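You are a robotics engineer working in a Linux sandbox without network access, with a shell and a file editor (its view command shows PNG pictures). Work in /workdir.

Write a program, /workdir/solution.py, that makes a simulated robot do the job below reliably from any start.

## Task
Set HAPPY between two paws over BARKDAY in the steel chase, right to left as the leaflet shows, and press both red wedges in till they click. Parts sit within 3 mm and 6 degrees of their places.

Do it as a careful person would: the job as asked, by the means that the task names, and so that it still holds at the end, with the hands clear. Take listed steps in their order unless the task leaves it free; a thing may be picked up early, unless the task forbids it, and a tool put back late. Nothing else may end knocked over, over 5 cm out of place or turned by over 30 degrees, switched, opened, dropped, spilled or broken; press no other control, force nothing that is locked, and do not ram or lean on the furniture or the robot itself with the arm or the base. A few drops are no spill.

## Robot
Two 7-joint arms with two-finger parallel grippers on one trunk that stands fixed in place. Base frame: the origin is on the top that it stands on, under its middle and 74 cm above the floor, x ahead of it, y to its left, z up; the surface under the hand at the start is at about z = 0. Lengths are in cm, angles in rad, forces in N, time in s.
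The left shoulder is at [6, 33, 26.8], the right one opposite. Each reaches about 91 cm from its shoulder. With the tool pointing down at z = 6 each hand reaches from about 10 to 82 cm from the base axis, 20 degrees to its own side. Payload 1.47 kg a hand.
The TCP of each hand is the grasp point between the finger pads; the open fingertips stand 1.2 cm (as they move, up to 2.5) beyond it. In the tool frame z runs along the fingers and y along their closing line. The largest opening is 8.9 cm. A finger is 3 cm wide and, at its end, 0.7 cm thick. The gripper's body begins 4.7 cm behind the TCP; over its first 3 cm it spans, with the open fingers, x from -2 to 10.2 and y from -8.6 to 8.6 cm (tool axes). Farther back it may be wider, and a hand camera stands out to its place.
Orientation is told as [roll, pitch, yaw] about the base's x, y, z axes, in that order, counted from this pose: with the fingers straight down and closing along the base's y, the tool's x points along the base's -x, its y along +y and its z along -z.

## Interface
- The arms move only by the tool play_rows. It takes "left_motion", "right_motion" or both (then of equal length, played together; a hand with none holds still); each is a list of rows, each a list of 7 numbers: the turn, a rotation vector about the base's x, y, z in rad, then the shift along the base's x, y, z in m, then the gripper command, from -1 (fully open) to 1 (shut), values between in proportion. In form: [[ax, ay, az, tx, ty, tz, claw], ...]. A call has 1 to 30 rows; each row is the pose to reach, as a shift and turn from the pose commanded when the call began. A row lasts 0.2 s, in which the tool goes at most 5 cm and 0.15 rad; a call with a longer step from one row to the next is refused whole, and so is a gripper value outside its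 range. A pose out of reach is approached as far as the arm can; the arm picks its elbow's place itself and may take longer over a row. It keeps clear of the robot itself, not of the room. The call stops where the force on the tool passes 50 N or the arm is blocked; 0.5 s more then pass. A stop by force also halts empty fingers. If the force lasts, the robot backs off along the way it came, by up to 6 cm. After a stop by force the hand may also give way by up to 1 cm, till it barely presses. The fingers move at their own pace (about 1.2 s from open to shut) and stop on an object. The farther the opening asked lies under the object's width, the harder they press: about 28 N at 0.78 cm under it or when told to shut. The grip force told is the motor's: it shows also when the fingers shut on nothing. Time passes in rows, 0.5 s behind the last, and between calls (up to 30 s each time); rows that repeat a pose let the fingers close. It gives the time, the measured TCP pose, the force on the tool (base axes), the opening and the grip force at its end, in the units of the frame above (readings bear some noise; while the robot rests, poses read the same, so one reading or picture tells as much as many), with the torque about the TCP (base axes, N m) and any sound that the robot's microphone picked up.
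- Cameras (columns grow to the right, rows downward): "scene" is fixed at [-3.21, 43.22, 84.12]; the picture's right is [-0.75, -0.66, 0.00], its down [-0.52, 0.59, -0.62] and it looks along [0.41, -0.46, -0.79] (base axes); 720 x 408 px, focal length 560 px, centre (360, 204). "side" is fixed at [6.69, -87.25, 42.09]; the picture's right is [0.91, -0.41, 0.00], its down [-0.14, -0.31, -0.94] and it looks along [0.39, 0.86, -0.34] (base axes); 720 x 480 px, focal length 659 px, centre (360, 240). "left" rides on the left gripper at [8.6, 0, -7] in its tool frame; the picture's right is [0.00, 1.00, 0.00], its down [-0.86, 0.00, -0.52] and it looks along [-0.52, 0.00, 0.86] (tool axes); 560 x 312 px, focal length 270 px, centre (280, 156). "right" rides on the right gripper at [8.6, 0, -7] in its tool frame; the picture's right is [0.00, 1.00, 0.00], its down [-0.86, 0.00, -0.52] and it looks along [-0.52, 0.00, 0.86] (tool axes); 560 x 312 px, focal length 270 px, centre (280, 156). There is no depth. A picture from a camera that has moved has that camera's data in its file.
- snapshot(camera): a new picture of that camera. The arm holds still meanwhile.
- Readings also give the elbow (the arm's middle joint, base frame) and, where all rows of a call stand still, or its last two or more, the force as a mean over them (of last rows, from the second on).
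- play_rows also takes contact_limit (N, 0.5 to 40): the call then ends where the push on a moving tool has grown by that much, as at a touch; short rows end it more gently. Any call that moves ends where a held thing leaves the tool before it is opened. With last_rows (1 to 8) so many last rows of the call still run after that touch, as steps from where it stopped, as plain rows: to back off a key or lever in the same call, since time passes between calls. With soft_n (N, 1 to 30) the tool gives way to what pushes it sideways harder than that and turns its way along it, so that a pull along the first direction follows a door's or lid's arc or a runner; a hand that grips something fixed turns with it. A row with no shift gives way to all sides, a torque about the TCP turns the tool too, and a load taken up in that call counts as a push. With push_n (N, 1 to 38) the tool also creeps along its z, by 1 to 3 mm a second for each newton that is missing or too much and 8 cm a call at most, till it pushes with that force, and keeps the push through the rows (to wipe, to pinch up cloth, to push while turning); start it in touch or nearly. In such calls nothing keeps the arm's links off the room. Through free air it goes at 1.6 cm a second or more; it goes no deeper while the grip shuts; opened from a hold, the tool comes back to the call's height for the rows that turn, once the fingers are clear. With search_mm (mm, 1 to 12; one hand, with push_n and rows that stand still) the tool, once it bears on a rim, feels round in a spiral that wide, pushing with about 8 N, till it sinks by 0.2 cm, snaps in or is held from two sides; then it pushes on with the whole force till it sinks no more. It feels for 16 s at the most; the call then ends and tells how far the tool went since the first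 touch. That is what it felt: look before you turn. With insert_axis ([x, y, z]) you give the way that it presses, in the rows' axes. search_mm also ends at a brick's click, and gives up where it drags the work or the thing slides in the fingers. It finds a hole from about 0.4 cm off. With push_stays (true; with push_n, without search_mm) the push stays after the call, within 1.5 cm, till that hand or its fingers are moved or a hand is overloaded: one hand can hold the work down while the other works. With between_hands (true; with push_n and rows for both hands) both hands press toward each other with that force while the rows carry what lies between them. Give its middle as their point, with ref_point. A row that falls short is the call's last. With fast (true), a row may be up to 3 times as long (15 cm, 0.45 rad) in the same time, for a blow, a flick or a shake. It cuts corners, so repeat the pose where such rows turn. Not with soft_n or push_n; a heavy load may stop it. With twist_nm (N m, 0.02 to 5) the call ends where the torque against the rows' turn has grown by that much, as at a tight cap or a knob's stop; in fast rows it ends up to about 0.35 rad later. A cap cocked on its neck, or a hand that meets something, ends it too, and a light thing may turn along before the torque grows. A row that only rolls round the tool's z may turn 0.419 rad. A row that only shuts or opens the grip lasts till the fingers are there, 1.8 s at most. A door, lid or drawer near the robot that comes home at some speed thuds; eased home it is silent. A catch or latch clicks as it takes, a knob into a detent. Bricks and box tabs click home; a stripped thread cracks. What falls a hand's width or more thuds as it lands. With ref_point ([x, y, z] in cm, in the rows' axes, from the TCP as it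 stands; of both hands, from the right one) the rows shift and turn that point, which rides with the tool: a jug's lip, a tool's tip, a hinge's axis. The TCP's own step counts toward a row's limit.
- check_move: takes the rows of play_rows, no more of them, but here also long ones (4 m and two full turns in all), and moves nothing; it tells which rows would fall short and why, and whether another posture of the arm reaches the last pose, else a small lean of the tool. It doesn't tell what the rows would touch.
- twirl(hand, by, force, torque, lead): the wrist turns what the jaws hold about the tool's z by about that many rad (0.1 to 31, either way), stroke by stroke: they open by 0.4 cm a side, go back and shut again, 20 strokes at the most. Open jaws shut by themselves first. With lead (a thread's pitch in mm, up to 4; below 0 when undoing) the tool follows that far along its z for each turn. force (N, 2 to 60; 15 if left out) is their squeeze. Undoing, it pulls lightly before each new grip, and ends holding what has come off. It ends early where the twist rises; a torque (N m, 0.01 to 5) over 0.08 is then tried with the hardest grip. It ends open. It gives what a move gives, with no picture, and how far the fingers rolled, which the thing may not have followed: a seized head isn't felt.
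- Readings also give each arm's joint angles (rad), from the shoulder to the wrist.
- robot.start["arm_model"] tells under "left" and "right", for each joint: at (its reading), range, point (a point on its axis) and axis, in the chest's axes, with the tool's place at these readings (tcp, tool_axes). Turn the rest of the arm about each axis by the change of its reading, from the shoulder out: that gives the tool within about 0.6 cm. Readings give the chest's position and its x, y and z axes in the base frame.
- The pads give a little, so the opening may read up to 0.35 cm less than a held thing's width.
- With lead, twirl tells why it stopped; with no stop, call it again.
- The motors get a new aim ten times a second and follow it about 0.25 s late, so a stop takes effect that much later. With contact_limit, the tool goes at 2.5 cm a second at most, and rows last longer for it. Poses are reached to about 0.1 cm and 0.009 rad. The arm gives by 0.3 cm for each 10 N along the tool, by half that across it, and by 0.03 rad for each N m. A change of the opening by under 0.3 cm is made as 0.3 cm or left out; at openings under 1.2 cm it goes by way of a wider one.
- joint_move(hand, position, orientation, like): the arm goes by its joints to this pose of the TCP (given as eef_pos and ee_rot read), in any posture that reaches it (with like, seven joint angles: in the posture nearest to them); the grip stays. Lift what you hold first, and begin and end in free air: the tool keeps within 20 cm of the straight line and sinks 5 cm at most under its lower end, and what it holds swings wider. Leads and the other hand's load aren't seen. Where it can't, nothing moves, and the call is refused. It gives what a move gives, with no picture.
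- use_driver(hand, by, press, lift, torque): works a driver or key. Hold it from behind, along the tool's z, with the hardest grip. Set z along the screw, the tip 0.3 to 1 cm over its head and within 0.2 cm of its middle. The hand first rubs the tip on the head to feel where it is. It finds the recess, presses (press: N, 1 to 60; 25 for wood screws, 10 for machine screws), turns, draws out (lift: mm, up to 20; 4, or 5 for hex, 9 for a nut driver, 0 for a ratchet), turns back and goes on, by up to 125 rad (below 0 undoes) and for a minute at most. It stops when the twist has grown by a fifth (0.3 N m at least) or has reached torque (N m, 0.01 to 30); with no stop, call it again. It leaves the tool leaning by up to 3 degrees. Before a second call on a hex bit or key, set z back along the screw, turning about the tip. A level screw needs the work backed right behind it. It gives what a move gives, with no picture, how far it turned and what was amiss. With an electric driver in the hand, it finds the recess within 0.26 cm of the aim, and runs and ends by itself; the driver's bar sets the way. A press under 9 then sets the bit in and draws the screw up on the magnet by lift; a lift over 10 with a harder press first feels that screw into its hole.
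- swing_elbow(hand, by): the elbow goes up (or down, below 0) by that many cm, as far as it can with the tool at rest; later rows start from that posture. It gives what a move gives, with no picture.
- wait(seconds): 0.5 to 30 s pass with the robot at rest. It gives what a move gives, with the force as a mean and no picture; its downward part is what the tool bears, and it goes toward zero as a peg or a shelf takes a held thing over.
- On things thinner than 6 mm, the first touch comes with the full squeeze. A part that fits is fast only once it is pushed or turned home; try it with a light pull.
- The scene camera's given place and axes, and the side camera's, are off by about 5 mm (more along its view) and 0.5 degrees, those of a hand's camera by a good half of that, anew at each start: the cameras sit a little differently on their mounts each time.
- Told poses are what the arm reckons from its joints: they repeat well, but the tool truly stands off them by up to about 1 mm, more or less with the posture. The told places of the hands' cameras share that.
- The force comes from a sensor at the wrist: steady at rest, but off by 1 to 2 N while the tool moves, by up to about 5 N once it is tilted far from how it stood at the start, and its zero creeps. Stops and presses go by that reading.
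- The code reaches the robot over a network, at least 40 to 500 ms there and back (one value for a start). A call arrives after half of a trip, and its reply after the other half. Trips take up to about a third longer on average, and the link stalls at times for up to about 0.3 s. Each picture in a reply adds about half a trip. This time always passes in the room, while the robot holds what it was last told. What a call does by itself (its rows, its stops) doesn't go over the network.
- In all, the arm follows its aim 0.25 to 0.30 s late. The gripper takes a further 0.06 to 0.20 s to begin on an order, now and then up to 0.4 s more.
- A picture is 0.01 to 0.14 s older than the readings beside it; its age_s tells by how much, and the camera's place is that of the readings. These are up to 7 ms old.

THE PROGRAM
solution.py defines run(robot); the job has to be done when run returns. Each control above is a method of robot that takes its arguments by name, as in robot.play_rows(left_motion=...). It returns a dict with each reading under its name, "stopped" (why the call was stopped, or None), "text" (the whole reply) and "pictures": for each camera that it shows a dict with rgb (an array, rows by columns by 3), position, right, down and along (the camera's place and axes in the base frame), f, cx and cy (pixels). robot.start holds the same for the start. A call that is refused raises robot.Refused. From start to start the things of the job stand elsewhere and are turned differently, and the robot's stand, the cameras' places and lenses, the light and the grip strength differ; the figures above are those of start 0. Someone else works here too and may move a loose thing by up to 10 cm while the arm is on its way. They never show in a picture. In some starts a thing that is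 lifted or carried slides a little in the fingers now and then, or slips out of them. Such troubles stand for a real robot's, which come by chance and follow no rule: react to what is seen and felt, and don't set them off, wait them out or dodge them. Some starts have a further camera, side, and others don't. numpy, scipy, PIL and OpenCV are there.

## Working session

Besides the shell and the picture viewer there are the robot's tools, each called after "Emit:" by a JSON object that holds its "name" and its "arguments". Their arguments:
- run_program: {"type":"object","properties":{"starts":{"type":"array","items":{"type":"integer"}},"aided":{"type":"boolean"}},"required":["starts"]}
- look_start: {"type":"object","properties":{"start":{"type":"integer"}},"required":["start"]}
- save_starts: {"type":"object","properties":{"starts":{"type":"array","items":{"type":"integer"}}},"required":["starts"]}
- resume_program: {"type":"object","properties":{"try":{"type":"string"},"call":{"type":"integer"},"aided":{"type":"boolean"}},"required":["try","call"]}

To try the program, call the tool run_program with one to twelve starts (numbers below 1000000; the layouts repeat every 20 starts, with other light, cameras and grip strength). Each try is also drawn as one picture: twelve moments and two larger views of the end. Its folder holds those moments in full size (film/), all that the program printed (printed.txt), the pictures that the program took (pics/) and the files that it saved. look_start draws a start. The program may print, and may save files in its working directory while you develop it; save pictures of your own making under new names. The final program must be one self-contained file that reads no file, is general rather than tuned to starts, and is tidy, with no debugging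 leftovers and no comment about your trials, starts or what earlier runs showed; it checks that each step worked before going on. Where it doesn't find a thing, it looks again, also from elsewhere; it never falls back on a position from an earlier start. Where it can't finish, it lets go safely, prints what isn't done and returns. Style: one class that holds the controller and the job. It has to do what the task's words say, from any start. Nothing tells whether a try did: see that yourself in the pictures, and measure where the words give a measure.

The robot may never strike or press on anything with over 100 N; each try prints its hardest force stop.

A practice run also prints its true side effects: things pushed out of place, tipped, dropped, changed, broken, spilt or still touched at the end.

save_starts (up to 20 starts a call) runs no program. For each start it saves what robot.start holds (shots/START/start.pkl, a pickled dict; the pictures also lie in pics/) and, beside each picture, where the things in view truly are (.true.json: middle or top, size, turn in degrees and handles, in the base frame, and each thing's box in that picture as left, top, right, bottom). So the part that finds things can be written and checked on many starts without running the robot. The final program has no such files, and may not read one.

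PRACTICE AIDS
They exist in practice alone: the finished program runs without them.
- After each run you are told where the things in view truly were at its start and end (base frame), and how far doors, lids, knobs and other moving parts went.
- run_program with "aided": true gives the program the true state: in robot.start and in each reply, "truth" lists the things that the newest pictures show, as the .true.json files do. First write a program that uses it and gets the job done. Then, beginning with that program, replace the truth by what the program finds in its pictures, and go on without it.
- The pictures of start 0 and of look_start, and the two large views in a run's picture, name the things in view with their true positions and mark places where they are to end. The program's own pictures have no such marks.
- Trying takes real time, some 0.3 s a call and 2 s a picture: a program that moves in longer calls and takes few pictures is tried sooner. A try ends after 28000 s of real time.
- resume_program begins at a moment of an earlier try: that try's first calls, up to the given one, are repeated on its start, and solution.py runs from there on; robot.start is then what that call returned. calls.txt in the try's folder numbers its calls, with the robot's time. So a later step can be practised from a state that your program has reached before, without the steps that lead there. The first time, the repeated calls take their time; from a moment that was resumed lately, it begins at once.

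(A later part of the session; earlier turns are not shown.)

```bash
cd /workdir; sed -n 420,800p dev/main.py
```

```text
                if (name == WEDGE) != wedges:
                    continue
                score = cv2.matchTemplate(image, stamp, cv2.TM_CCOEFF_NORMED)
                contrast = cv2.matchTemplate(image, stamp, cv2.TM_CCOEFF) / (stamp.var() * stamp.size)
                shown = cv2.matchTemplate(seen, np.ones_like(stamp), cv2.TM_CCORR) / stamp.size
                score[(contrast < (0.4 if wedges else 12)) | (shown < (0.7 if wedges else 0.97))] = 0
                peaks = (score > 0.62) & (score == cv2.dilate(score, np.ones((scale, scale))))
                for row, column in zip(*np.nonzero(peaks)):
                    x, y = (np.array([column, row]) - (np.array(score.shape[::-1]) - 1) / 2) / scale
                    pose = level @ frame(x, y, self.half_size(name)[2] - height)
                    hits.append(self.piece(name, pose, score[row, column]))
        pieces = []
        for hit in sorted(hits, key=lambda hit: -hit.score):
            if all(apart(hit.pose, piece.pose)[0] > 1.4 for piece in pieces):
                pieces.append(hit)
        for piece in pieces:
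            reaches = (5, 3, 1.5) if piece.name == WEDGE else (3, 2, 1.5)
            piece.pose, (edges,) = self.fit(view, piece.pose, [self.faces[piece.name].outline], reaches)
            piece.fit = edges.hits / max(edges.shown, 1)
        return [piece for piece in pieces if piece.fit + 2 * piece.score > 2.1]

    def spot(self, view, piece, pose, within=1.0):
        """The pose in which the view shows a piece standing near the expected one, or None."""
        found = self.read(view, pose @ frame(z=-piece.half[2]), (within, within), np.radians([-8, -4, 0, 4, 8]), 16)
        found = [other for other in found if apart(other.pose, pose)[0] < within]
        return found[0].pose if found and found[0].name == piece.name else None

    # ------------------------------------------------------------------ finding a piece that lies anyhow

    def haunts(self, views, name, centre, half):
        """Random points in a patch of the table where the middle of a stray piece could be, going by colour."""
        points = self.random.uniform([*np.subtract(centre, half), 0.6], [*np.add(centre, half), 6.5], (200000, 3))
        shown = coloured = np.zeros(len(points))
        for view in views:
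            pixels = self.project(view, points)
            colour = cv2.GaussianBlur(view.layers["red" if name == WEDGE else "wood"], (0, 0), 90 / view.pose[2, 3])
            seen = self.sample(view.layers["open"], pixels)
            shown, coloured = shown + seen, coloured + seen * (self.sample(colour, pixels) > 0.3)
        points = points[coloured > 0.7 * shown]
        return points[self.can_rest(points)]

    def can_rest(self, points):
        """Whether a piece can lie with its middle at each point: on something, and in nothing that is known."""
        pieces = self.gap_to(self.known_pieces(), points)
        cases = self.gap_to(self.case_boxes(), points)
        chase = self.gap_to([(self.chase, (*CHASE_HALF, CHANNEL_FLOOR))], points)
        support = np.min([pieces, cases, chase - TYPE_HEIGHT, points[:, 2]], axis=0)
        return (np.min([pieces, cases + 0.2, chase, points[:, 2]], axis=0) > 0.6) & (support < 1.8)

    @staticmethod
    def edge_field(view):
        """Per pixel a complex number: its size tells how clear an edge is, its angle is twice the edge's."""
        tones = np.log(cv2.GaussianBlur(view.rgb.astype(np.float32), (0, 0), 0.9) + 25)
        run = (cv2.Sobel(tones, -1, 0, 1) - 1j * cv2.Sobel(tones, -1, 1, 0)) / 8
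        return (run ** 2).sum(axis=2) / ((np.abs(run) ** 2).sum(axis=2) + 0.035 ** 2) * view.layers["open"]

    def block_score(self, views, fields, name, middles, axes):
        """For many poses of a piece: the share of its visible edges that the views show."""
        block = self.blocks[name]
        ends = middles[:, None, None] + np.einsum("nij,ekj->neki", axes, block.ends, optimize=True)
        planes = np.sum(block.normals * block.ends[:, :1], axis=2)
        total, length = 0, 100
        for view, field in zip(views, fields):
            eye = np.einsum("ni,nij->nj", view.pose[:3, 3] - middles, axes)
            visible = (np.tensordot(eye, block.normals, (1, 2)) > planes).any(axis=2)
            pixels = self.project(view, ends).astype(np.float32)
            start, step = pixels[:, :, 0], pixels[:, :, 1] - pixels[:, :, 0]
            run = (step[..., 0] - 1j * step[..., 1]) * visible
            for along in (0.2, 0.5, 0.8):
                probe = start + along * step
                total += np.sum((self.sample(field, probe) * run ** 2).real / (np.abs(run) + 1e-6), axis=1)
                length += np.sum(self.sample(view.layers["open"], probe) * np.abs(run), axis=1)
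        return total / length - ~self.can_rest(middles)

    def fit_block(self, views, name, middles, axes, rounds):
        """Climbs from many poses of a piece to the best one. Returns its score and its pose.

        rounds: (blur of the pictures in pixels, how many poses are kept, size of their steps).
        """
        sharp = [self.edge_field(view) for view in views]
        for blur, keep, step in rounds:
            fields = [gaussian_filter(field, blur) for field in sharp]
            best = np.argsort(-self.block_score(views, fields, name, middles, axes))[:keep]
            middles, axes = middles[best], axes[best]
            for _ in range(6):
                nudges = self.random.normal(0, step, (4000 // len(best), len(best), 6))
                nudges[0] = 0
                spins = Rotation.from_rotvec(0.7 * nudges[..., 3:].reshape(-1, 3)).as_matrix()
                middles, axes = (middles + nudges[..., :3]).reshape(-1, 3), spins @ np.tile(axes, (len(nudges), 1, 1))
                scores = self.block_score(views, fields, name, middles, axes)
                best = scores.reshape(len(nudges), -1).argmax(axis=0) * len(best) + np.arange(len(best))
                middles, axes, scores = middles[best], axes[best], scores[best]
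        pose = frame(*middles[scores.argmax()])
        pose[:3, :3] = axes[scores.argmax()]
        return scores.max(), pose

    def facing_view(self, views, pose):
        """The view that looks most squarely at the top of a piece, or None if none shows it."""
        def squareness(view):
            eye = apply(np.linalg.inv(pose @ frame(z=1.1)), view.pose[:3, 3])
            return eye[2] / np.linalg.norm(eye) * self.flatten(view, pose, (1, 1), 2, "open")[0].min()

        view = max(views, key=squareness)
        return view if squareness(view) > 0.3 else None

    def inkiness(self, views, pose):
        """How strongly the top of a piece is patterned; a top that cannot be seen counts as faintly so."""
        view = self.facing_view(views, pose)
        if view is None:
            return 0.3 - 0.02 * pose[2, 2]
        tones = self.flatten(view, pose @ frame(z=1.1), (0.7, 0.7), 12, "tone")[0]
        return np.mean(np.abs(tones - cv2.GaussianBlur(tones, (0, 0), 4))) * 5

    def recognise(self, views, name, point):
        """The stray piece that fits the views best near a point, or None."""
        places = self.haunts(views, name, point[:2], (6, 6))
        if not len(places):
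            return None
        count = min(80000, 10 * len(places))
        tilts = self.random.uniform(-0.8, 0.8, count) * (self.random.random(count) < 0.7)
        axes = Rotation.from_euler("xz", np.c_[tilts, self.random.uniform(0, 2 * np.pi, count)]).as_matrix()
        axes = axes @ self.random.choice(QUARTER_TURNS, count)
        _, pose = self.fit_block(views, name, self.random.choice(places, count), axes, COARSE + FINE)

        # The body fits nearly as well on any of its sides: the ink, or else a closer fit, tells which it is.
        poses = np.tile(pose, (24, 1, 1))
        poses[:, :3, :3] = pose[:3, :3] @ QUARTER_TURNS
        if name != WEDGE:
            face = max(poses, key=lambda pose: self.inkiness(views, pose))[:3, 2]
            poses = poses[poses[:, :3, 2] @ face > 0.9]
        score, pose = self.fit_block(views, name, poses[:, :3, 3], poses[:, :3, :3], FINE)
        if score < 0.58:
            return None

        up = np.abs(pose[2, :3]).argmax()
        half, normal = self.half_size(name), pose[:3, up] * np.sign(pose[2, up])
        on_mat = pose[2, 3] < half[up] + 0.25
        if normal[2] > (0.95 if on_mat else 0.994):
            pose[:3, :3] = Rotation.align_vectors([[0, 0, 1]], [normal])[0].as_matrix() @ pose[:3, :3]
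            pose[2, 3] = half[up] if on_mat else pose[2, 3]
        view = self.facing_view(views, pose)
        if view and pose[2, 2] > 0.999:
            for piece in self.read(view, pose @ frame(z=-half[2]), (0.3, 0.3), np.arange(4) * np.pi / 2):
                if apart(piece.pose, pose)[0] < 0.7:
                    return piece
        return self.piece(name, pose, score, upright=False)

    # ------------------------------------------------------------------ the arms

    def arm_model(self, hand):
        model, chest = self.robot.start["arm_model"][hand], self.robot.start["chest position"]
        tool = frame(*np.add(model["tcp"], chest))
        tool[:3, :3] = np.array(model["tool_axes"]).T * [-1, 1, -1]
        points, axes = np.add(model["point"], chest), np.array(model["axis"])
        return Record(points=points, axes=axes / np.linalg.norm(axes, axis=1, keepdims=True), tool=tool,
                      angles=np.array(model["at"]), limits=np.array(model["range"]), column=points[0, :2],
                      aim=self.measured(hand), opening=FULL_OPENING)

    def measured(self, hand=None):
        hand = hand or self.hand
        return frame(*self.state[f"{hand}_eef_pos"], *self.state[f"{hand}_ee_rot"][::-1])

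    @property
    def arm(self):
        return self.arms[self.hand]

    @property
    def force(self):
        return np.array(self.state[f"{self.hand}_ft_force"])

    @property
    def opening(self):
        return self.state[f"{self.hand}_opening"]

    def polar(self, hand, pose):
        """A hand's pose round its column: radius, bearing, height, twist from facing the column, and lean."""
        x, y = pose[:2, 3] - self.arms[hand].column
        bearing, yaw = np.arctan2(y, x), heading(pose)
        lean = turn(np.eye(4), frame(yaw=-yaw) @ pose)
        return np.array([np.hypot(x, y), bearing, pose[2, 3], (yaw - bearing) % (2 * np.pi), *lean])

    def unpolar(self, hand, values):
        radius, bearing, z, twist = values[:4]
        pose = frame(*self.arms[hand].column, z, bearing) @ frame(radius, yaw=twist)
        pose[:3, :3] = pose[:3, :3] @ Rotation.from_rotvec(values[4:]).as_matrix()
        return pose

    def joints(self, hand, pose):
        """Joint angles for a pose with the elbow straight up, or None if it is not well within reach."""
        arm = self.arms[hand]
        _, bearing, _, twist = self.polar(hand, pose)[:4]
        angles = np.array([bearing * arm.axes[0, 2], 0, 0, 2.2, 0, 0.9, (twist - np.pi) * arm.axes[6, 2]])
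        for _ in range(30):
            link, points, axes = np.eye(4), [], []
            spins = Rotation.from_rotvec(arm.axes * (angles - arm.angles)[:, None]).as_matrix()
            for point, axis, spin in zip(arm.points, arm.axes, spins):
                points.append(apply(link, point))
                axes.append(link[:3, :3] @ axis)
                link[:3, 3] += link[:3, :3] @ (point - spin @ point)
                link[:3, :3] = link[:3, :3] @ spin
            tool = link @ arm.tool
            error = np.r_[(pose[:3, 3] - tool[:3, 3]) / 30, turn(tool, pose), -angles[2]]
            if np.abs(error).max() < 1e-3:
                margins = np.array([0.1, 0.1, 0, 0.05, 0.8, 0.1, 0.15])
                inside = np.all((angles > arm.limits[:, 0] + margins) & (angles < arm.limits[:, 1] - margins))
                bent = angles[3] > 0.9 and angles[5] > 0.08
                return angles if inside and bent and abs(twist - np.pi) < np.pi - 0.22 else None
            jacobian = np.vstack([np.cross(axes, tool[:3, 3] - points).T / 30, np.transpose(axes), np.eye(7)[2]])
            step = np.linalg.solve(jacobian.T @ jacobian + 1e-4 * np.eye(7), jacobian.T @ error)
            angles = angles + step * min(1, 0.4 / np.abs(step).max())
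        return None

    def rest_pose(self, hand):
        """High up, and turned outward far enough to leave the whole chase to the other hand."""
        outward = 0.15
        if self.chase is not None:
            x, y = (apply(self.chase, [[k * CHANNEL_END, 0, 0] for k in (1, -1)])[:, :2] - self.arms[hand].column).T
            outward = np.clip(0.8 + np.max(SIDE[hand] * np.arctan2(y, x)), outward, 0.9)
        return self.unpolar(hand, [25, outward * SIDE[hand], 34, np.pi, 0, 0, 0])

    # ------------------------------------------------------------------ room to move

    @staticmethod
    def hand_points(opening):
        """Points on the skin of a hand, in its own frame."""
        fingers = [(x, side * (opening / 2 + y), rise - FINGERTIP) for x in np.linspace(-1.5, 1.5, 5)
                   for side in (1, -1) for rise, thickness in FINGER for y in (0, thickness)]
        body = product((-2.2, 2.2), (-opening / 2 - 4.2, 0, opening / 2 + 4.2), (4.7, 8))
        housing = product((-2.5, 2.5), (-6, 6), (11, 14))
        camera = product((-10.2, -7), (-2.2, 2.2), (4.7, 8))
        wrist = [(5 * np.cos(a), 5 * np.sin(a), z) for a in np.arange(8) * np.pi / 4 for z in (9, 14, 20, 26)]
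        return np.array([*fingers, *body, *housing, *camera, *wrist])

    def case_boxes(self):
        return [(case, (*CASE_HALF, CASE_TOP)) for case in self.cases]

    def known_pieces(self, but=None):
        boxes = [(piece.pose, piece.half) for piece in self.others(but)]
        return boxes + [(self.chase @ slot.seen, slot.half) for slot in self.slots if slot.seen is not None]

    def solids(self, but=None):
        """The known things as boxes: pose of the middle and half size."""
        boxes = [(frame(z=11.5), (10.3, 3.5, 2.8)), (frame(z=20), (5, 5, 20)), *self.case_boxes()]
        if self.chase is not None:
            boxes.append((self.chase, (*CHASE_HALF, CHASE_TOP)))
        return boxes + self.known_pieces(but)

    @staticmethod
    def cells(points):
        """Row and column of the map under each point."""
        index = np.clip(points[:, :2] - MAP_CENTRE + MAP_HALF, 0, 2 * np.array(MAP_HALF) - 1).astype(int)
        return index[:, 1], index[:, 0]

    @staticmethod
    def gap_to(boxes, points):
        """Distance of each point from the nearest box, below zero inside one."""
        gaps = np.full(len(points), np.inf)
        for pose, half in boxes:
            out = np.abs((points - pose[:3, 3]) @ pose[:3, :3]) - half
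            gaps = np.minimum(gaps, np.linalg.norm(np.maximum(out, 0), axis=1) + np.minimum(out.max(axis=1), 0))
        return gaps

    def clearance(self, hand, poses, opening, but=None):
        """The least gap between the hand, at any of these poses, and everything else."""
        skin = self.hand_points(opening)
        points = np.vstack([apply(pose, skin) for pose in poses])
        gaps = [self.gap_to(self.solids(but), points), points[:, 2] - self.terrain[self.cells(points)]]
        high = points[:, 2] > 18
        for name, arm in self.arms.items():
            gaps.append(np.linalg.norm(points[:, :2] - arm.column, axis=1) - np.where(high, 9.5, 7.5))
            if name != hand:
                shoulder = arm.column - [0, 6.5 * SIDE[name]]
                gaps.append(np.linalg.norm(points[high, :2] - shoulder, axis=1) - 6)
                gaps.append(np.linalg.norm(points - apply(self.rest_pose(name), [0, 0, 10]), axis=1) - 12)
        return np.concatenate(gaps).min()

    def possible(self, hand, poses, opening, but=None, margin=0.05):
        return (self.clearance(hand, poses, opening, but) > margin
                and all(self.joints(hand, pose) is not None for pose in poses))

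    def map_table(self, views):
        """Notes where the mat is bare, and bounds the height of whatever else stands on it.

        Unknown things count as steep heaps; beyond the chase they rise on and on, as the leaflet and the wall do.
        """
        for view in views:
            self.mat_seen |= self.flatten(view, frame(*MAP_CENTRE), MAP_HALF, 1, "mat")[0] > 0.5
        rows, columns = np.indices(self.mat_seen.shape)
        ground = np.dstack([columns, rows, 0 * rows]) + np.r_[np.subtract(MAP_CENTRE, MAP_HALF) + 0.5, 0]
        near_known = self.gap_to(self.solids(), ground.reshape(-1, 3)).reshape(rows.shape) < 2.5
        unknown = cv2.morphologyEx(np.uint8(~(self.mat_seen | near_known)), cv2.MORPH_OPEN, np.ones((4, 4)))
        heaps = np.minimum(cv2.distanceTransform(unknown, cv2.DIST_L2, 5), 8)
        beyond = (unknown > 0) & (ground[..., 0] > self.chase[0, 3] + 5)
        depth = columns - np.maximum.accumulate(np.where(beyond, 0, columns), axis=1)
        self.terrain = 1.75 * np.maximum(np.maximum(heaps, cv2.dilate(np.float32(depth), np.ones((7, 1)))) - 1, 0)

    # ------------------------------------------------------------------ moving

    def motion(self, poses):
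        """The rows that take the working hand through the poses, their turns counted on beyond half a turn."""
        rows, spin = [], np.zeros(3)
        for pose in poses:
            short = turn(self.arm.aim, pose)
            spins = short + np.outer([0, -2 * np.pi, 2 * np.pi], short / max(np.linalg.norm(short), 1e-9))
            spin = spins[np.linalg.norm(spins - spin, axis=1).argmin()]
            rows.append([*spin, *(pose - self.arm.aim)[:3, 3] / 100, 1 - 2 * self.arm.opening / FULL_OPENING])
        return {f"{self.hand}_motion": np.array(rows).tolist()}

    def play(self, poses, **guards):
        """Moves the working hand through the poses. Returns False where a touch ended the move."""
        arm = self.arm
        for first in range(0, len(poses), 25):
            start, part = arm.aim, poses[first:first + 25]
            self.state = self.robot.play_rows(**self.motion(part), **guards)
            if self.slot and "snap" in self.state["text"]:
                self.slot.locked = True
            now, stopped = self.measured(), self.state["stopped"]
            distance, angle = apart(now, part[-1])
            arm.aim = part[-1]
            if stopped and "row's line" in stopped:
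                way = part[-1][:3, 3] - start[:3, 3]
                arm.aim = frame(*way * (way @ (now[:3, 3] - start[:3, 3])) / max(way @ way, 1e-9)) @ start
                return False
            if "search_mm" in guards:
                arm.aim = now
            elif stopped or distance > 1.8 + np.linalg.norm(self.force) / 10 or angle > 0.1:
                arm.aim = now
                raise RuntimeError(stopped or "the arm fell short")
        return True

    def straight(self, goal, step=2.5, **guards):
        start = self.arm.aim
        distance, angle = apart(start, goal)
        count = int(max(1, np.ceil(distance / step), np.ceil(angle / 0.11)))
        poses = [frame(*start[:3, 3] + (goal - start)[:3, 3] * k / count) for k in range(1, count + 1)]
        for k, pose in enumerate(poses, 1):
            pose[:3, :3] = Rotation.from_rotvec(turn(start, goal) * k / count).as_matrix() @ start[:3, :3]
        return self.play([*poses, goal], **guards)

    def shift(self, offset, **options):
        return self.straight(frame(*offset) @ self.arm.aim, **options)

    def rise(self, height=CARRY_HEIGHT):
        if self.arm.aim[2, 3] < height - 0.1:
            self.shift([0, 0, height - self.arm.aim[2, 3]], step=1.5)
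            self.settle()

    def settle(self):
        """The aim is only known by reckoning, so it is drawn toward the readings whenever the hand is free."""
        aim, now = self.arm.aim, self.measured()
        distance, angle = apart(aim, now)
        share = 1.0 if distance > 0.2 or angle > 0.02 else 0.3
        self.arm.aim = frame(*aim[:3, 3] + share * (now - aim)[:3, 3])
        self.arm.aim[:3, :3] = Rotation.from_rotvec(share * turn(aim, now)).as_matrix() @ aim[:3, :3]

    def route(self, stops):
        """Poses along straight legs between polar stops, bent round the column, the wrist kept within its turn."""
        legs = []
        for a, b in zip(stops, stops[1:]):
            leg = np.linspace(a, b, 40)
            line = np.linspace(a[0] * np.exp(1j * a[1]), b[0] * np.exp(1j * b[1]), 40)
            leg[:, 0], leg[:, 1] = np.maximum(np.abs(line), np.minimum(leg[:, 0], NEAREST)), np.angle(line)
            legs.append(leg)
        path = np.vstack(legs)
        step = np.diff(path, axis=0)
        length = np.linalg.norm([step[:, 0], step[:, 1] * path[1:, 0], step[:, 2]], axis=0)
        angle = np.abs(step[:, 1] + step[:, 3]) + np.linalg.norm(step[:, 4:], axis=1)
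        rows = np.r_[0, np.cumsum(np.maximum(length / 3, angle / 0.11) + 1e-6)]
        count = int(np.ceil(rows[-1])) + 1
        pace = np.minimum(2, np.minimum(np.arange(count) + 1, count - np.arange(count)))
        marks = np.cumsum(pace) / pace.sum() * rows[-1]
        return [self.unpolar(self.hand, values) for values in zip(*(np.interp(marks, rows, v) for v in path.T))]

    def waypoint(self, pose, lift):
        """A polar stop near a pose: upright, at a height for carrying and well away from both columns."""
        spot = pose[:2, 3]
        for arm in self.arms.values():
            spot = arm.column + (spot - arm.column) * max(1, NEAREST / np.linalg.norm(spot - arm.column))
        stop = self.polar(self.hand, frame(*spot, max(pose[2, 3], CARRY_HEIGHT) + lift))
        stop[3] = self.polar(self.hand, pose)[3]
        return stop
```

```bash
cd /workdir; sed -n 800,1150p dev/main.py
```

```text
        return stop

    def way_to(self, goal):
        """Poses through free air to a goal: direct, or else upright and as low as is clear. None if there is no way."""
        ends, ways = [self.arm.aim, goal], []
        at_ends = self.clearance(self.hand, ends, self.arm.opening, self.load) - 0.1
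        for lift in (None, 0, 4, 10, 18):
            via = [] if lift is None else [self.waypoint(pose, lift) for pose in ends]
            poses = self.route([self.polar(self.hand, ends[0]), *via, self.polar(self.hand, goal)])
            ways.append((min(self.clearance(self.hand, poses, self.arm.opening, self.load), at_ends, 1.5), poses))
        for room, poses in sorted(ways, key=lambda way: -way[0]):
            if room >= min(at_ends, 0) and all(self.joints(self.hand, pose) is not None for pose in poses[2:-2:3]):
                reply = self.robot.check_move(**self.motion([*poses[::len(poses) // 29 + 1], goal]))
                if f"{self.hand} hand would fall short" not in reply:
                    return [*poses, goal]
        return None

    def follow(self, way):
        self.play(way)
        self.settle()

    def travel(self, goal):
        way = self.way_to(goal)
        if way is None:
            raise RuntimeError("there is no clear way for the hand")
        self.follow(way)

    def feed(self, offset, limit, enough=0.0):
        """Moves gently by offset, easing off where it only rubs. Returns how far short a firm touch left it.

        A touch within enough of the end is taken as firm.
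        """
        way = np.array(offset) / np.linalg.norm(offset)
        left, idle = np.linalg.norm(offset), self.force
        for _ in range(5):
            start = self.arm.aim[:3, 3]
            if self.shift(way * left, step=0.2 if abs(way[2]) > 0.5 else 0.1, contact_limit=limit):
                return 0.0
            gone = way @ (self.arm.aim[:3, 3] - start)
            left -= gone
            if left < enough or gone < 0.06:
                break
            push = self.force - idle
            push[2] = 0
            self.shift(np.clip((push - way * (way @ push)) / SIDE_STIFFNESS, -0.2, 0.2))
        return left

    def set_opening(self, opening):
        self.arm.opening = opening
        self.play([self.arm.aim])

    def reset_posture(self):
        """Brings the working arm to its rest pose with the elbow straight up, where the robot allows it."""
        goal = self.rest_pose(self.hand)
        with suppress(self.robot.Refused):
            self.state = self.robot.joint_move(
                hand=self.hand, position=goal[:3, 3].tolist(), orientation=[0.0, 0.0, float(heading(goal))],
                like=self.joints(self.hand, goal).tolist())
            self.arm.aim = goal

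    def park(self):
        self.rise()
        if apart(self.arm.aim, self.rest_pose(self.hand))[0] > 1:
            self.travel(self.rest_pose(self.hand))
        if abs(self.state[f"{self.hand}_joint angles"][2]) > 0.15:
            self.reset_posture()

    def use(self, hand):
        """Makes a hand the working one; the other rests out of the way."""
        if hand != self.hand or abs(self.state[f"{hand}_joint angles"][2]) > 1.0:
            self.park()
        self.hand = hand

    def wake(self):
        for hand in SIDE:
            self.hand = hand
            values = self.polar(hand, self.arm.aim)
            self.rise(34)
            self.straight(self.unpolar(hand, [min(values[0], 32), values[1], self.arm.aim[2, 3], *values[3:]]))
        for hand in SIDE:
            self.hand = hand
            self.reset_posture()

    # ------------------------------------------------------------------ looking round

    @staticmethod
    def vantage(point, yaw, distance, pitch=0.31):
        """The pose of a hand whose camera has the point in the middle of what its fingers leave open."""
        ray = np.array([np.sin(0.31), 0, -np.cos(0.31)])
        return frame(*point, yaw, pitch) @ frame(*-(CAMERA_IN_HAND + distance * ray))

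    def nearest_hand(self, point):
        return min(SIDE, key=lambda hand: np.linalg.norm(point[:2] - self.arms[hand].column))

    def view_of(self, point, yaws, distance, pitches=(0.31, 0.0)):
        """A picture of a point by the working hand, from the first of the yaws that it can take."""
        for farther, yaw, pitch in product((0, 6, 12), yaws, pitches):
            pose = self.vantage(point, yaw, distance + farther, pitch)
            way = self.possible(self.hand, [pose], self.arm.opening + 2, self.load, 1.0) and self.way_to(pose)
            if way:
                self.follow(way)
                view = self.look()
                self.map_table([view])
                return view
        return None

    def views_round(self, point):
        """Close pictures of a point from four sides and from above, with both hands if one cannot take them."""
        views, slanted = [], (-0.35, -0.1)
        for hand in sorted(SIDE, key=lambda hand: abs(self.polar(hand, frame(*point))[0] - 33)):
            self.use(hand)
            self.set_opening(FULL_OPENING)
            rounds = [(0.8, slanted), (2.35, slanted), (3.1, (0.31, 0.0)), (3.9, slanted), (5.5, slanted)]
            if self.polar(hand, self.arm.aim)[3] > np.pi:
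                rounds.reverse()
            for twist, pitches in rounds:
                yaw = self.polar(hand, frame(*point))[1] + twist
                views += filter(None, [self.view_of(point, (yaw, yaw + 0.35, yaw - 0.35), 19, pitches)])
            if len(views) >= len(rounds):
                break
        return views

    def broadside(self, pose):
        """Yaws of the working hand that lay a pose's x axis across the picture, or nearly; the best first."""
        twist = self.polar(self.hand, self.arm.aim)[3]
        sides = sorted((np.pi / 2, -np.pi / 2), key=lambda k: abs(self.polar(self.hand, pose @ frame(yaw=k))[3] - twist))
        return [heading(pose) + side + skew for skew in (0, 0.4, -0.4, 0.9, -0.9) for side in sides]

    def survey(self, fewest):
        """Finds the chase and the two cases from above, with more views for as long as one is missing."""
        views = self.overview = []
        for x, y in ((28, 13), (30, 26), (38, 8), (22, 4)):
            for hand in sorted(SIDE, key=lambda hand: hand != self.hand):
                self.use(hand)
                self.set_opening(FULL_OPENING)
                for yaw in (0, -0.7 * SIDE[hand], 0.7 * SIDE[hand]):
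                    pose = frame(x, y * SIDE[hand], 38, yaw, 0.35)
                    way = self.possible(hand, [pose], FULL_OPENING) and self.way_to(pose)
                    if way:
                        self.follow(way)
                        break
                views.append(self.look())
            chase = self.match_chase(views, frame(*MAP_CENTRE), MAP_HALF)
            self.cases = self.match_cases(views)
            if chase.score > 0.7 and len(self.cases) == 2 and len(views) >= fewest:
                break
        if chase.score < 0.5:
            raise RuntimeError("the chase is not to be seen")
        self.chase = chase.pose
        self.mat_seen[:] = False
        self.map_table(views)

    def calibrate(self):
        """Finds how the working hand's camera really sits, from views of the chase from all round."""
        self.set_opening(4.0)
        shots = []
        start = self.polar(self.hand, self.chase)[1]
        rounds = [(0.6, 24, 0), (1.6, 17, 5), (2.6, 26, 0), (3.7, 17, 5), (4.7, 24, 0), (5.7, 17, 5)]
        if self.polar(self.hand, self.arm.aim)[3] > np.pi:
            rounds.reverse()
        for twist, distance, along in rounds:
            side = -np.sign(np.cos(start + twist - heading(self.chase)))
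            point = apply(self.chase, [along * side, 0, CHASE_TOP])
            view = self.view_of(point, [start + twist + k for k in (0, 0.3, -0.3)], distance)
            pose = view and self.spot_chase(view, self.chase, ROUGHLY_LEVEL)
            if pose is not None:
                shots.append((view, pose))
                self.chase = frame(*pose[:2, 3], yaw=heading(pose))
        if not self.solve_mount(shots):
            raise RuntimeError(f"the views of the {self.hand} camera do not agree")

    def solve_mount(self, shots):
        """Fits the camera's mount and one pose of the chase to all the shots; False if they disagree."""
        if len(shots) < 4:
            return False
        spread = np.array([0.3, 0.3, 0.3, 0.01, 0.01, 0.01])
        base, values = self.chase, np.zeros(9)
        poses = [pose for _, pose in shots]

        def chase(values):
            return base @ frame(values[6], values[7], yaw=values[8])

        def errors(values):
            mount, pose = frame(*values[:6]), chase(values)
            return np.concatenate([0.5 * self.misfit(view, pose, found, view.told @ mount)
                                   for (view, _), found in zip(shots, edges)] + [values[:6] / spread])

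        for _ in range(3):
            edges = [[self.find_edges(view, pose, outline, 1.5) for outline in self.chase_outline]
                     for (view, _), pose in zip(shots, poses)]
            values = least_squares(errors, values, x_scale=np.r_[spread, 0.3, 0.3, 0.01], max_nfev=60).x
            for view, _ in shots:
                view.pose = view.told @ frame(*values[:6])
            poses = [chase(values)] * len(shots)
        poses = [self.fit_chase(view, chase(values)) for view, _ in shots]
        if any(pose is None or apart(pose, chase(values))[0] > 0.12 for pose in poses):
            return False
        self.mounts[self.hand], self.chase = frame(*values[:6]), chase(values)
        return True

    def read_case(self, case):
        """The pieces in a case, row by row, from as many views as it takes to see all of it."""
        self.use(self.nearest_hand(case[:3, 3]))
        corners = apply(case, [[x, y, POCKET_FLOOR + TYPE_HEIGHT] for x in np.linspace(-9.8, 9.8, 7)
                               for y in (-4.4, 4.4)])
        hidden, pieces = np.ones(len(corners), bool), []
        for _ in range(3):
            view = self.view_of(corners[hidden].mean(axis=0), self.broadside(case), 24)
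            if view is None:
                break
            yaws = np.radians([side + k for side in (0, 180) for k in (-4, 0, 4)])
            found = self.read(view, case @ frame(z=POCKET_FLOOR), CASE_HALF, yaws)
            pieces += [new for new in found if all(apart(new.pose, piece.pose)[0] > 1.5 for piece in pieces)]
            pixels = self.project(view, corners).astype(np.float32)[None]
            hidden &= cv2.remap(view.layers["open"], pixels, None, cv2.INTER_LINEAR)[0] < 1
            if not hidden.any():
                break
        # Faces that look alike upside down stand the way that the others in their case do.
        ahead = sum((piece.pose[:3, 0] for piece in pieces if piece.name not in ALIKE_UPSIDE_DOWN), 0.1 * case[:3, 0])
        for piece in pieces:
            if piece.name in ALIKE_UPSIDE_DOWN and piece.pose[:3, 0] @ ahead < 0:
                piece.pose = piece.pose @ frame(yaw=np.pi)
        local = np.linalg.inv(case)
        return sorted(pieces, key=lambda piece: ((local @ piece.pose)[1, 3] < 0, (local @ piece.pose)[0, 3]))

    def take_stock(self):
        """Reads the cases and the chase anew. The piece last handled may lie askew, so it is left to the hunt."""
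        stood, self.stock = [piece for piece in self.stock if self.on_mat(piece)], []
        order = sorted(range(len(self.cases)), key=lambda k: self.nearest_hand(self.cases[k][:3, 3]) != self.hand)
        found = {k: self.read_case(self.cases[k]) for k in order}
        self.stock = [piece for k in sorted(found) for piece in found[k]]
        if self.handled.name:
            self.proof_read()
        self.stock = stood + [piece for piece in self.stock if piece.name != self.handled.name
                              or np.linalg.norm((piece.pose - self.handled.pose)[:2, 3]) > 3]

    @staticmethod
    def on_mat(piece):
        return piece.upright and piece.pose[2, 3] < 1.5

    def missing(self):
        """The sorts of which fewer are in stock than are still needed; the one last handled first."""
        needed = Counter(slot.name for slot in self.slots if slot.seen is None)
        short = needed - Counter(piece.name for piece in self.stock)
        return sorted(short, key=lambda name: name != self.handled.name)

    def hunt(self, name):
        """Looks closely where the last piece was handled, then wherever the survey showed the right colour."""
        last = np.r_[self.handled.pose[:2, 3], 2.0]
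        places = self.haunts(self.overview, name, MAP_CENTRE, MAP_HALF)
        by_case = np.maximum(2.5 - self.gap_to(self.case_boxes(), places), 0)
        cost = np.linalg.norm(places - last, axis=1) + 12 * by_case + 3 * self.terrain[self.cells(places)]
        places = np.vstack([last, places[np.argsort(cost)]])
        for _ in range(9):
            piece = self.recognise(self.views_round(places[0]), name, places[0])
            if piece:
                return piece
            places = places[np.abs(places - places[0]).max(axis=1) > 5]
            if not len(places):
                break
        raise RuntimeError(f"the {name} is not to be found")

    def find_chase(self, skip=0):
        """Looks the chase up again with the working hand, from farther away each time."""
        for distance in (26, 36, 42):
            view = self.view_of(self.chase[:3, 3], self.broadside(self.chase)[skip:], distance)
            pose = view and self.spot_chase(view, self.chase)
            if pose is not None:
                self.chase = pose
                return view
        raise RuntimeError("the chase is not to be found")

    def in_place(self, slot, pose):
        """Whether a piece stands in its slot: down in the channel, square, and up against its neighbour."""
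        local = np.linalg.inv(self.chase @ slot.place) @ pose
        return abs(local[0, 3]) < 0.28 and abs(local[1, 3]) < 0.22 and abs(heading(local)) < 0.09

    def proof_read(self):
        """Reads what stands in the chase. Returns whether all that was set is still in its place."""
        filled = [slot for slot in self.slots if slot.seen is not None]
        for slot in filled:
            slot.seen = slot.seen if slot.locked else None
        for skip in range(3):
            view, spare = self.find_chase(skip), []
            for piece in self.read(view, self.chase @ frame(z=CHANNEL_FLOOR), (CHANNEL_END, 3), (0, np.pi)):
                poses = [piece.pose] + [piece.pose @ frame(yaw=np.pi)] * (piece.name in ALIKE_UPSIDE_DOWN)
                places = [(slot, pose) for slot in self.slots for pose in poses
                          if slot.name == piece.name and self.in_place(slot, pose)]
                for slot, pose in places:
                    slot.seen = np.linalg.inv(self.chase) @ pose
                if not places:
                    spare.append(piece)
            if not spare and all(slot.seen is not None for slot in filled):
                return True
        taken = [self.chase @ slot.seen for slot in self.slots if slot.seen is not None]
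        self.stock[:0] = [piece for piece in spare if all(apart(piece.pose, pose)[0] > 1 for pose in taken)]
        return all(slot.seen is not None for slot in filled)

    def check_lines(self):
        if not self.proof_read():
            raise RuntimeError("the lines are not as they were set")

    # ------------------------------------------------------------------ planning

    def setting_grip(self, piece, flip):
        """The hand's pose in the frame of a piece that it sets: flush with its leading side, well off its foot."""
        return frame(piece.half[0] - FINGER_HALF_WIDTH - 0.15, 0, GRIP_ABOVE_FOOT + FINGERTIP - piece.half[2], flip)

    @staticmethod
    def above(pose, height=CARRY_HEIGHT):
        return frame(z=max(height - pose[2, 3], 2.5)) @ pose

    def outlook(self, slot, grip):
        """The pose over a slot, moved along the line till the camera sees the marks at the near end."""
        local = self.above(slot.place @ grip)
        side = -np.sign(local[0, 0])
        local[0, 3] = side * max(side * local[0, 3], 3.0)
        return self.chase @ local

    def can_take(self, hand, piece, grip, width):
        """Whether a hand can reach round a piece, and shut on it without catching another."""
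        pose = piece.pose @ grip
        return (self.clearance(hand, [pose], width - 0.4, piece) > 0
                and self.possible(hand, [pose, self.above(pose)], width + PLAY, piece))

    def can_set(self, hand, piece, slot, grip):
        seat = self.chase @ frame(-0.1) @ slot.place @ grip
        return self.possible(hand, [seat, frame(*-0.5 * self.chase[:3, 0]) @ seat, self.outlook(slot, grip)],
                             DEPTH + PLAY, piece)

    def plan_setting(self, piece, slot):
        """The best hand and grip that take a piece straight to its slot, or None."""
        def cost(plan):
            ends = np.array([self.polar(plan.hand, pose @ plan.grip) for pose in (piece.pose, self.chase @ slot.place)])
            strain = np.maximum(np.abs(ends[:, 3] - np.pi) - 2.4, 0).sum()
            return (ends[:, 0].max() / 8 + np.ptp(ends[:, 3]) + 3 * strain + (plan.hand != self.hand)
                    + 4 * self.tried[plan.kind])

        plans = [Record(hand=hand, kind=(hand, 1, sign), piece=piece, grip=self.setting_grip(piece, flip), width=DEPTH,
                        goal=None) for hand in SIDE for sign, flip in ((1, 0), (-1, np.pi))]
        for plan in sorted(plans, key=cost):
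            if self.can_take(plan.hand, piece, plan.grip, DEPTH) and self.can_set(plan.hand, piece, slot, plan.grip):
                return plan
        return None

    def free_spots(self, piece):
        """Places on the bare mat that have room all round and lie well away from the robot; the best first."""
        room = cv2.distanceTransform(np.uint8(self.mat_seen), cv2.DIST_L2, 5)
        spots = np.array([(x, y, 1.0) for x in range(15, 56) for y in range(-54, 55)])
        room = np.minimum(room[self.cells(spots)], self.gap_to(self.solids(piece), spots))
        radius = np.min([np.linalg.norm(spots[:, :2] - arm.column, axis=1) for arm in self.arms.values()], axis=0)
```

```bash
cd /workdir; sed -n 1150,1470p dev/main.py
```

```text
        radius = np.min([np.linalg.norm(spots[:, :2] - arm.column, axis=1) for arm in self.arms.values()], axis=0)
        to_chase, to_piece, to_post = (np.linalg.norm(spots - pose[:3, 3], axis=1)
                                       for pose in (self.chase, piece.pose, frame()))
        cost = to_chase + 0.3 * to_piece + 2 * np.maximum(25 - to_post, 0) - 5 * np.minimum(room, 7)
        chosen = []
        for k in np.argsort(cost):
            if room[k] > 3.5 and radius[k] > NEAREST and all(np.linalg.norm(spots[k, :2] - s) > 3.5 for s in chosen):
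                chosen.append(spots[k, :2])
        return chosen[:20]

    def landing(self, piece, grip, face):
        """The pose over the origin in which a held piece is let go, so that its face ends up (1), aside (0) or down.

        Where the hand cannot lean far enough, the piece is left tipped a little and falls the rest of the way.
        """
        slack = 0.12 if piece.name == WEDGE else 0.33
        ups = [up @ grip[:3, :3] for up in (*np.eye(3), *-np.eye(3)) if up[2] == face]
        for level in sorted((-np.arctan2(x, z) for x, y, z in ups if abs(y) < 0.5), key=abs):
            lean = level + np.clip(np.clip(level, -0.53, 0.75) - level, -slack, slack)
            pose = frame(pitch=lean)
            pose[:3, :3] = pose[:3, :3] @ grip[:3, :3].T
            pose[2, 3] = np.abs(pose[2, :3]) @ piece.half
            if lean < 1 and apply(pose @ grip, self.hand_points(DEPTH))[:, 2].min() > 0.15:
                return pose
        return None

    def holds(self, piece, face):
        """The ways to take a piece as it lies and to leave it with its face as given, the plainest first."""
        hands = sorted(SIDE, key=lambda hand: self.polar(hand, piece.pose)[0])
        ways = [(lean, (hand, axis, sign)) for lean, axis, sign, hand in product(LEANS, (1, 0, 2), (1, -1), hands)
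                if abs(piece.pose[2, axis]) < 0.6]
        for lean, kind in sorted(ways, key=lambda way: self.tried[way[1]]):
            hand, axis, sign = kind
            x, y, z = sign * piece.pose[:3, axis]
            square = np.linalg.inv(piece.pose) @ frame(*piece.pose[:3, 3], np.arctan2(-x, y), roll=np.arcsin(z))
            for depth, shift in product((0.3, 0, -0.3, -0.5), (0, 0.3, -0.3, 0.7, -0.7)):
                grip, width = square @ frame(pitch=lean) @ frame(shift, 0, FINGERTIP - depth), 2 * piece.half[axis]
                landing = self.landing(piece, grip, face)
                if landing is not None and self.can_take(hand, piece, grip, width):
                    yield Record(hand=hand, kind=kind, piece=piece, grip=grip, width=width, landing=landing)
                    break

    def goals(self, piece, plans):
        """The plans with each of their goals on the mat that the hand can reach, the best spots first."""
        for spot, spin, plan in product(self.free_spots(piece) if plans else [], SPINS, plans):
            plan.goal = frame(*spot, yaw=heading(piece.pose @ plan.grip) + spin) @ plan.landing
            pose = plan.goal @ plan.grip
            if self.possible(plan.hand, [pose, self.above(pose)], plan.width + PLAY, piece, 0.1):
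                yield plan

    def plan_relay(self, piece, slot):
        """A way to stand a piece on the mat so that it can be set from there, or else to turn it toward that."""
        for plan in self.goals(piece, list(islice(self.holds(piece, 1), 8))):
            stood = self.piece(piece.name, frame(*plan.goal[:2, 3], piece.half[2], heading(plan.goal)))
            stock, self.stock = self.stock, self.others(piece)
            settable = self.plan_setting(stood, slot)
            self.stock = stock
            if settable:
                return plan
        for face in () if piece.upright else (0, -1):
            for plan in self.goals(piece, list(islice(self.holds(piece, face), 8))):
                return plan
        return None

    def others(self, piece):
        return [other for other in self.stock if other is not piece]

    def plan(self, slot, stray):
        """How to take the piece for a slot: straight there if a grip allows. A stray goes to the mat first."""
        for piece in [stray] if stray else self.stock:
            if piece.name == slot.name:
                plan = (not stray and self.plan_setting(piece, slot)) or self.plan_relay(piece, slot)
                if plan:
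                    return plan
        raise RuntimeError(f"no {slot.name} lies where the fingers can take it")

    # ------------------------------------------------------------------ handling a piece

    def holding(self):
        return abs(self.opening - self.load.width) < 0.35

    def check_load(self):
        if not self.holding():
            raise RuntimeError(f"the {self.load.name} is no longer between the fingers")

    def fetch(self, slot, stray=None):
        """Picks up a piece for a slot, by the first plan that has a clear way to it. Returns that plan."""
        for _ in range(4):
            plan = self.plan(slot, stray)
            self.tried[plan.kind] += 1
            self.use(plan.hand)
            self.arm.opening = plan.width + PLAY
            way = self.way_to(self.above(plan.piece.pose @ plan.grip))
            if way:
                self.follow(way)
                self.pick(plan)
                return plan
        raise RuntimeError(f"there is no clear way to the {slot.name}")

    def pick(self, plan):
        piece = plan.piece
        self.stock, self.handled, self.overview = self.others(piece), piece, []
        if piece.upright:
            seen = self.spot(self.look(), piece, piece.pose)
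            if seen is None:
                raise RuntimeError(f"the {piece.name} is not where it was")
            piece.pose = seen
        self.straight(frame(z=2.2) @ piece.pose @ plan.grip, step=1.5)
        if self.feed([0, 0, -2.2], 5) > 0.15:
            raise RuntimeError(f"the fingers met something over the {piece.name}")
        self.set_opening(0)
        piece.width = plan.width if piece.upright else np.clip(self.opening, 1.3, 3.0)
        self.load, piece.grip = piece, plan.grip
        self.check_load()
        self.straight(self.above(self.arm.aim), step=1.2)
        self.check_load()

    def release(self):
        piece, self.load = self.load, None
        piece.pose = self.arm.aim @ np.linalg.inv(piece.grip)
        self.set_opening(piece.width + PLAY)
        self.straight(self.above(self.arm.aim), step=1.5)
        self.settle()

    def put_down(self, goal):
        """Leaves the held piece on the mat. One that was not upright has to be looked at again."""
        piece = self.load
        self.travel(self.above(goal @ piece.grip))
        self.check_load()
        self.straight(frame(z=3.5) @ goal @ piece.grip)
        if self.feed([0, 0, -3.9], 3, enough=3.9) > 1.7:
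            self.mat_seen[self.cells(goal[None, :3, 3])] = False
            raise RuntimeError("the spot on the mat is not free")
        self.release()
        piece.pose = goal
        if piece.upright:
            self.stock.insert(0, piece)

    def put_aside(self):
        """Leaves the held piece on the nearest free spot that its grip allows."""
        piece = self.load
        piece.pose = self.arm.aim @ np.linalg.inv(piece.grip)
        for face in (1, 0, -1):
            plan = Record(hand=self.hand, grip=piece.grip, width=piece.width,
                          landing=self.landing(piece, piece.grip, face))
            if plan.landing is not None and next(self.goals(piece, [plan]), None):
                self.put_down(plan.goal)
                return
        raise RuntimeError("there is no free spot on the mat")

    def insert(self, slot):
        """Lowers the held piece into the channel, tight against its neighbour, and checks that it stands there."""
        piece = self.load
        self.travel(self.outlook(slot, piece.grip))
        view = self.look()
        self.check_load()
        pose = self.fit_chase(view, self.chase)
        if pose is None or apart(pose, self.chase)[0] > 1:
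            raise RuntimeError("the chase is not where it was")
        self.chase = pose

        along, gap = self.chase[:3, 0], 0.5
        seat = self.chase @ frame(-gap) @ slot.place @ piece.grip
        self.straight(frame(z=3.2) @ seat, step=1.2)
        self.check_load()
        if slot.name == WEDGE:
            # It fills all the room that is left, so it is brought up to the line before it goes down.
            self.feed([0, 0, -1.8], 4, enough=1.8)
            self.feed(along * (gap + 0.5), 3, enough=gap + 0.5)
        self.sink(seat[2, 3])
        self.check_load()
        if slot.name == WEDGE:
            self.press(slot)
        else:
            self.shift([0, 0, 0.06])
            self.feed(along * (gap + 0.8), 4, enough=0.92)
        self.release()

        seen = self.spot(self.look(), piece, self.chase @ slot.place)
        if seen is None or not self.in_place(slot, seen):
            raise RuntimeError(f"the {piece.name} is not seen in its place")
        slot.seen = np.linalg.inv(self.chase) @ seen

    def sink(self, height):
        """Lowers the held piece till the hand is at the height of its seat, feeling for the channel if it catches."""
        high = self.feed([0, 0, height - 0.4 - self.arm.aim[2, 3]], 6, enough=0.75) - 0.4
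        if 0.45 < high < 1.8:
            self.play([self.arm.aim] * 2, push_n=9, search_mm=4)
        elif not -0.35 < high < 1.8:
            raise RuntimeError(f"the {self.load.name} does not find the floor of the channel")

    def press(self, slot):
        """Presses straight down, step by step, till the wedge clicks or the force is at its limit; then eases off."""
        start, idle = self.arm.aim, self.force
        for _ in range(24):
            push = self.force - idle
            if push[2] > PRESS_LIMIT or (slot.locked and push[2] > 10):
                break
            self.shift([*np.clip(0.7 * push[:2] / SIDE_STIFFNESS, -0.1, 0.1), -0.15 if push[2] < 25 else -0.1])
        self.straight(start, step=0.4)

    def lock(self, slot):
        """Presses a wedge that has not clicked yet with the shut fingertips."""
        self.slot, top = slot, CHANNEL_FLOOR + WEDGE_HEIGHT + FINGERTIP
        options = [(hand, frame(slot.place[0, 3] - back, slot.place[1, 3], top, yaw))
                   for back, yaws in ((0.25, (np.pi / 2, -np.pi / 2)), (1.1, (0, np.pi)))
                   for hand in sorted(SIDE, key=lambda hand: hand != self.hand) for yaw in yaws]
        for hand, local in options:
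            if self.possible(hand, [self.chase @ frame(z=0.4) @ local, self.above(self.chase @ local)], 0):
                break
        else:
            raise RuntimeError("a wedge is out of reach")
        self.use(hand)
        self.check_lines()
        self.arm.opening = 0
        self.travel(self.above(self.chase @ local))
        self.straight(frame(z=1.2) @ self.chase @ local)
        self.feed([0, 0, -1.6], 3, enough=1.6)
        self.press(slot)
        self.rise()
        self.set_opening(4.0)
        if not slot.locked:
            raise RuntimeError("a wedge did not click")

    # ------------------------------------------------------------------ the job

    def round_up(self):
        """Finds the pieces that have strayed and stands them face up on the mat."""
        for _ in range(8):
            names = self.missing()
            if not names:
                return
            piece = self.hunt(names[0])
            self.stock.insert(0, piece)
            if piece.name in names and not self.on_mat(piece):
                slot = next(slot for slot in self.open_slots() if slot.name == piece.name)
                self.put_down(self.fetch(slot, piece).goal)
        raise RuntimeError("a piece will not stand face up")

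    def fill(self, slot):
        """Brings a piece to a slot, by way of the mat if no single grip will do."""
        self.slot, slot.locked = slot, False
        for _ in range(3):
            plan = self.fetch(slot)
            if plan.goal is None:
                self.insert(slot)
                self.tried.clear()
                return
            self.put_down(plan.goal)
        raise RuntimeError(f"no grip takes the {slot.name} to its place")

    def open_slots(self):
        return [slot for slot in self.slots if slot.seen is None or (slot.name == WEDGE and not slot.locked)]

    def free_hand(self):
        """Gets the working hand empty and clear of the table."""
        if self.load and not self.holding():
            self.load.pose, self.load = self.measured(), None
        if not self.load and self.arm.opening == 0:
            self.set_opening(min(max(self.opening, DEPTH) + PLAY, FULL_OPENING))
        self.rise()
        if self.load:
            self.find_chase()
            self.put_aside()

    def get_bearings(self, attempt):
        self.survey(min(2 + 2 * attempt, 8))
        for hand in sorted(SIDE, key=lambda hand: hand != self.hand):
            if hand not in self.mounts:
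                self.use(hand)
                self.calibrate()
        self.take_stock()

    def compose(self, attempt):
        """Takes stock, sets and locks whatever is still open, and checks the result."""
        self.free_hand()
        self.get_bearings(attempt)
        self.round_up()
        for slot in self.slots:
            if slot.seen is None:
                if slot.name == WEDGE:
                    self.check_lines()
                self.fill(slot)
            if slot.name == WEDGE and not slot.locked:
                self.lock(slot)
        self.check_lines()

    def withdraw(self):
        """Lowers anything that is still held till it stands on something, lets go and parks the arm."""
        if self.load and self.holding():
            drop = self.arm.aim[2, 3]
            self.feed([0, 0, -drop], 3, enough=drop)
            self.release()
        self.park()

    def succeeds(self, step, *arguments):
        try:
            step(*arguments)
        except (RuntimeError, ValueError, self.robot.Refused) as trouble:
            print(f"Setback: {trouble}")
            return False
        return True

    def work(self):
        self.succeeds(self.wake)
        if not any(self.succeeds(self.compose, attempt) for attempt in range(ATTEMPTS)):
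            self.succeeds(self.free_hand)
        self.succeeds(self.withdraw)
        for slot in self.open_slots():
            print(f"Not done: the {slot.name} in line {1 if slot.place[1, 3] > 0 else 2}")


def run(robot):
    Typesetter(robot).work()
```

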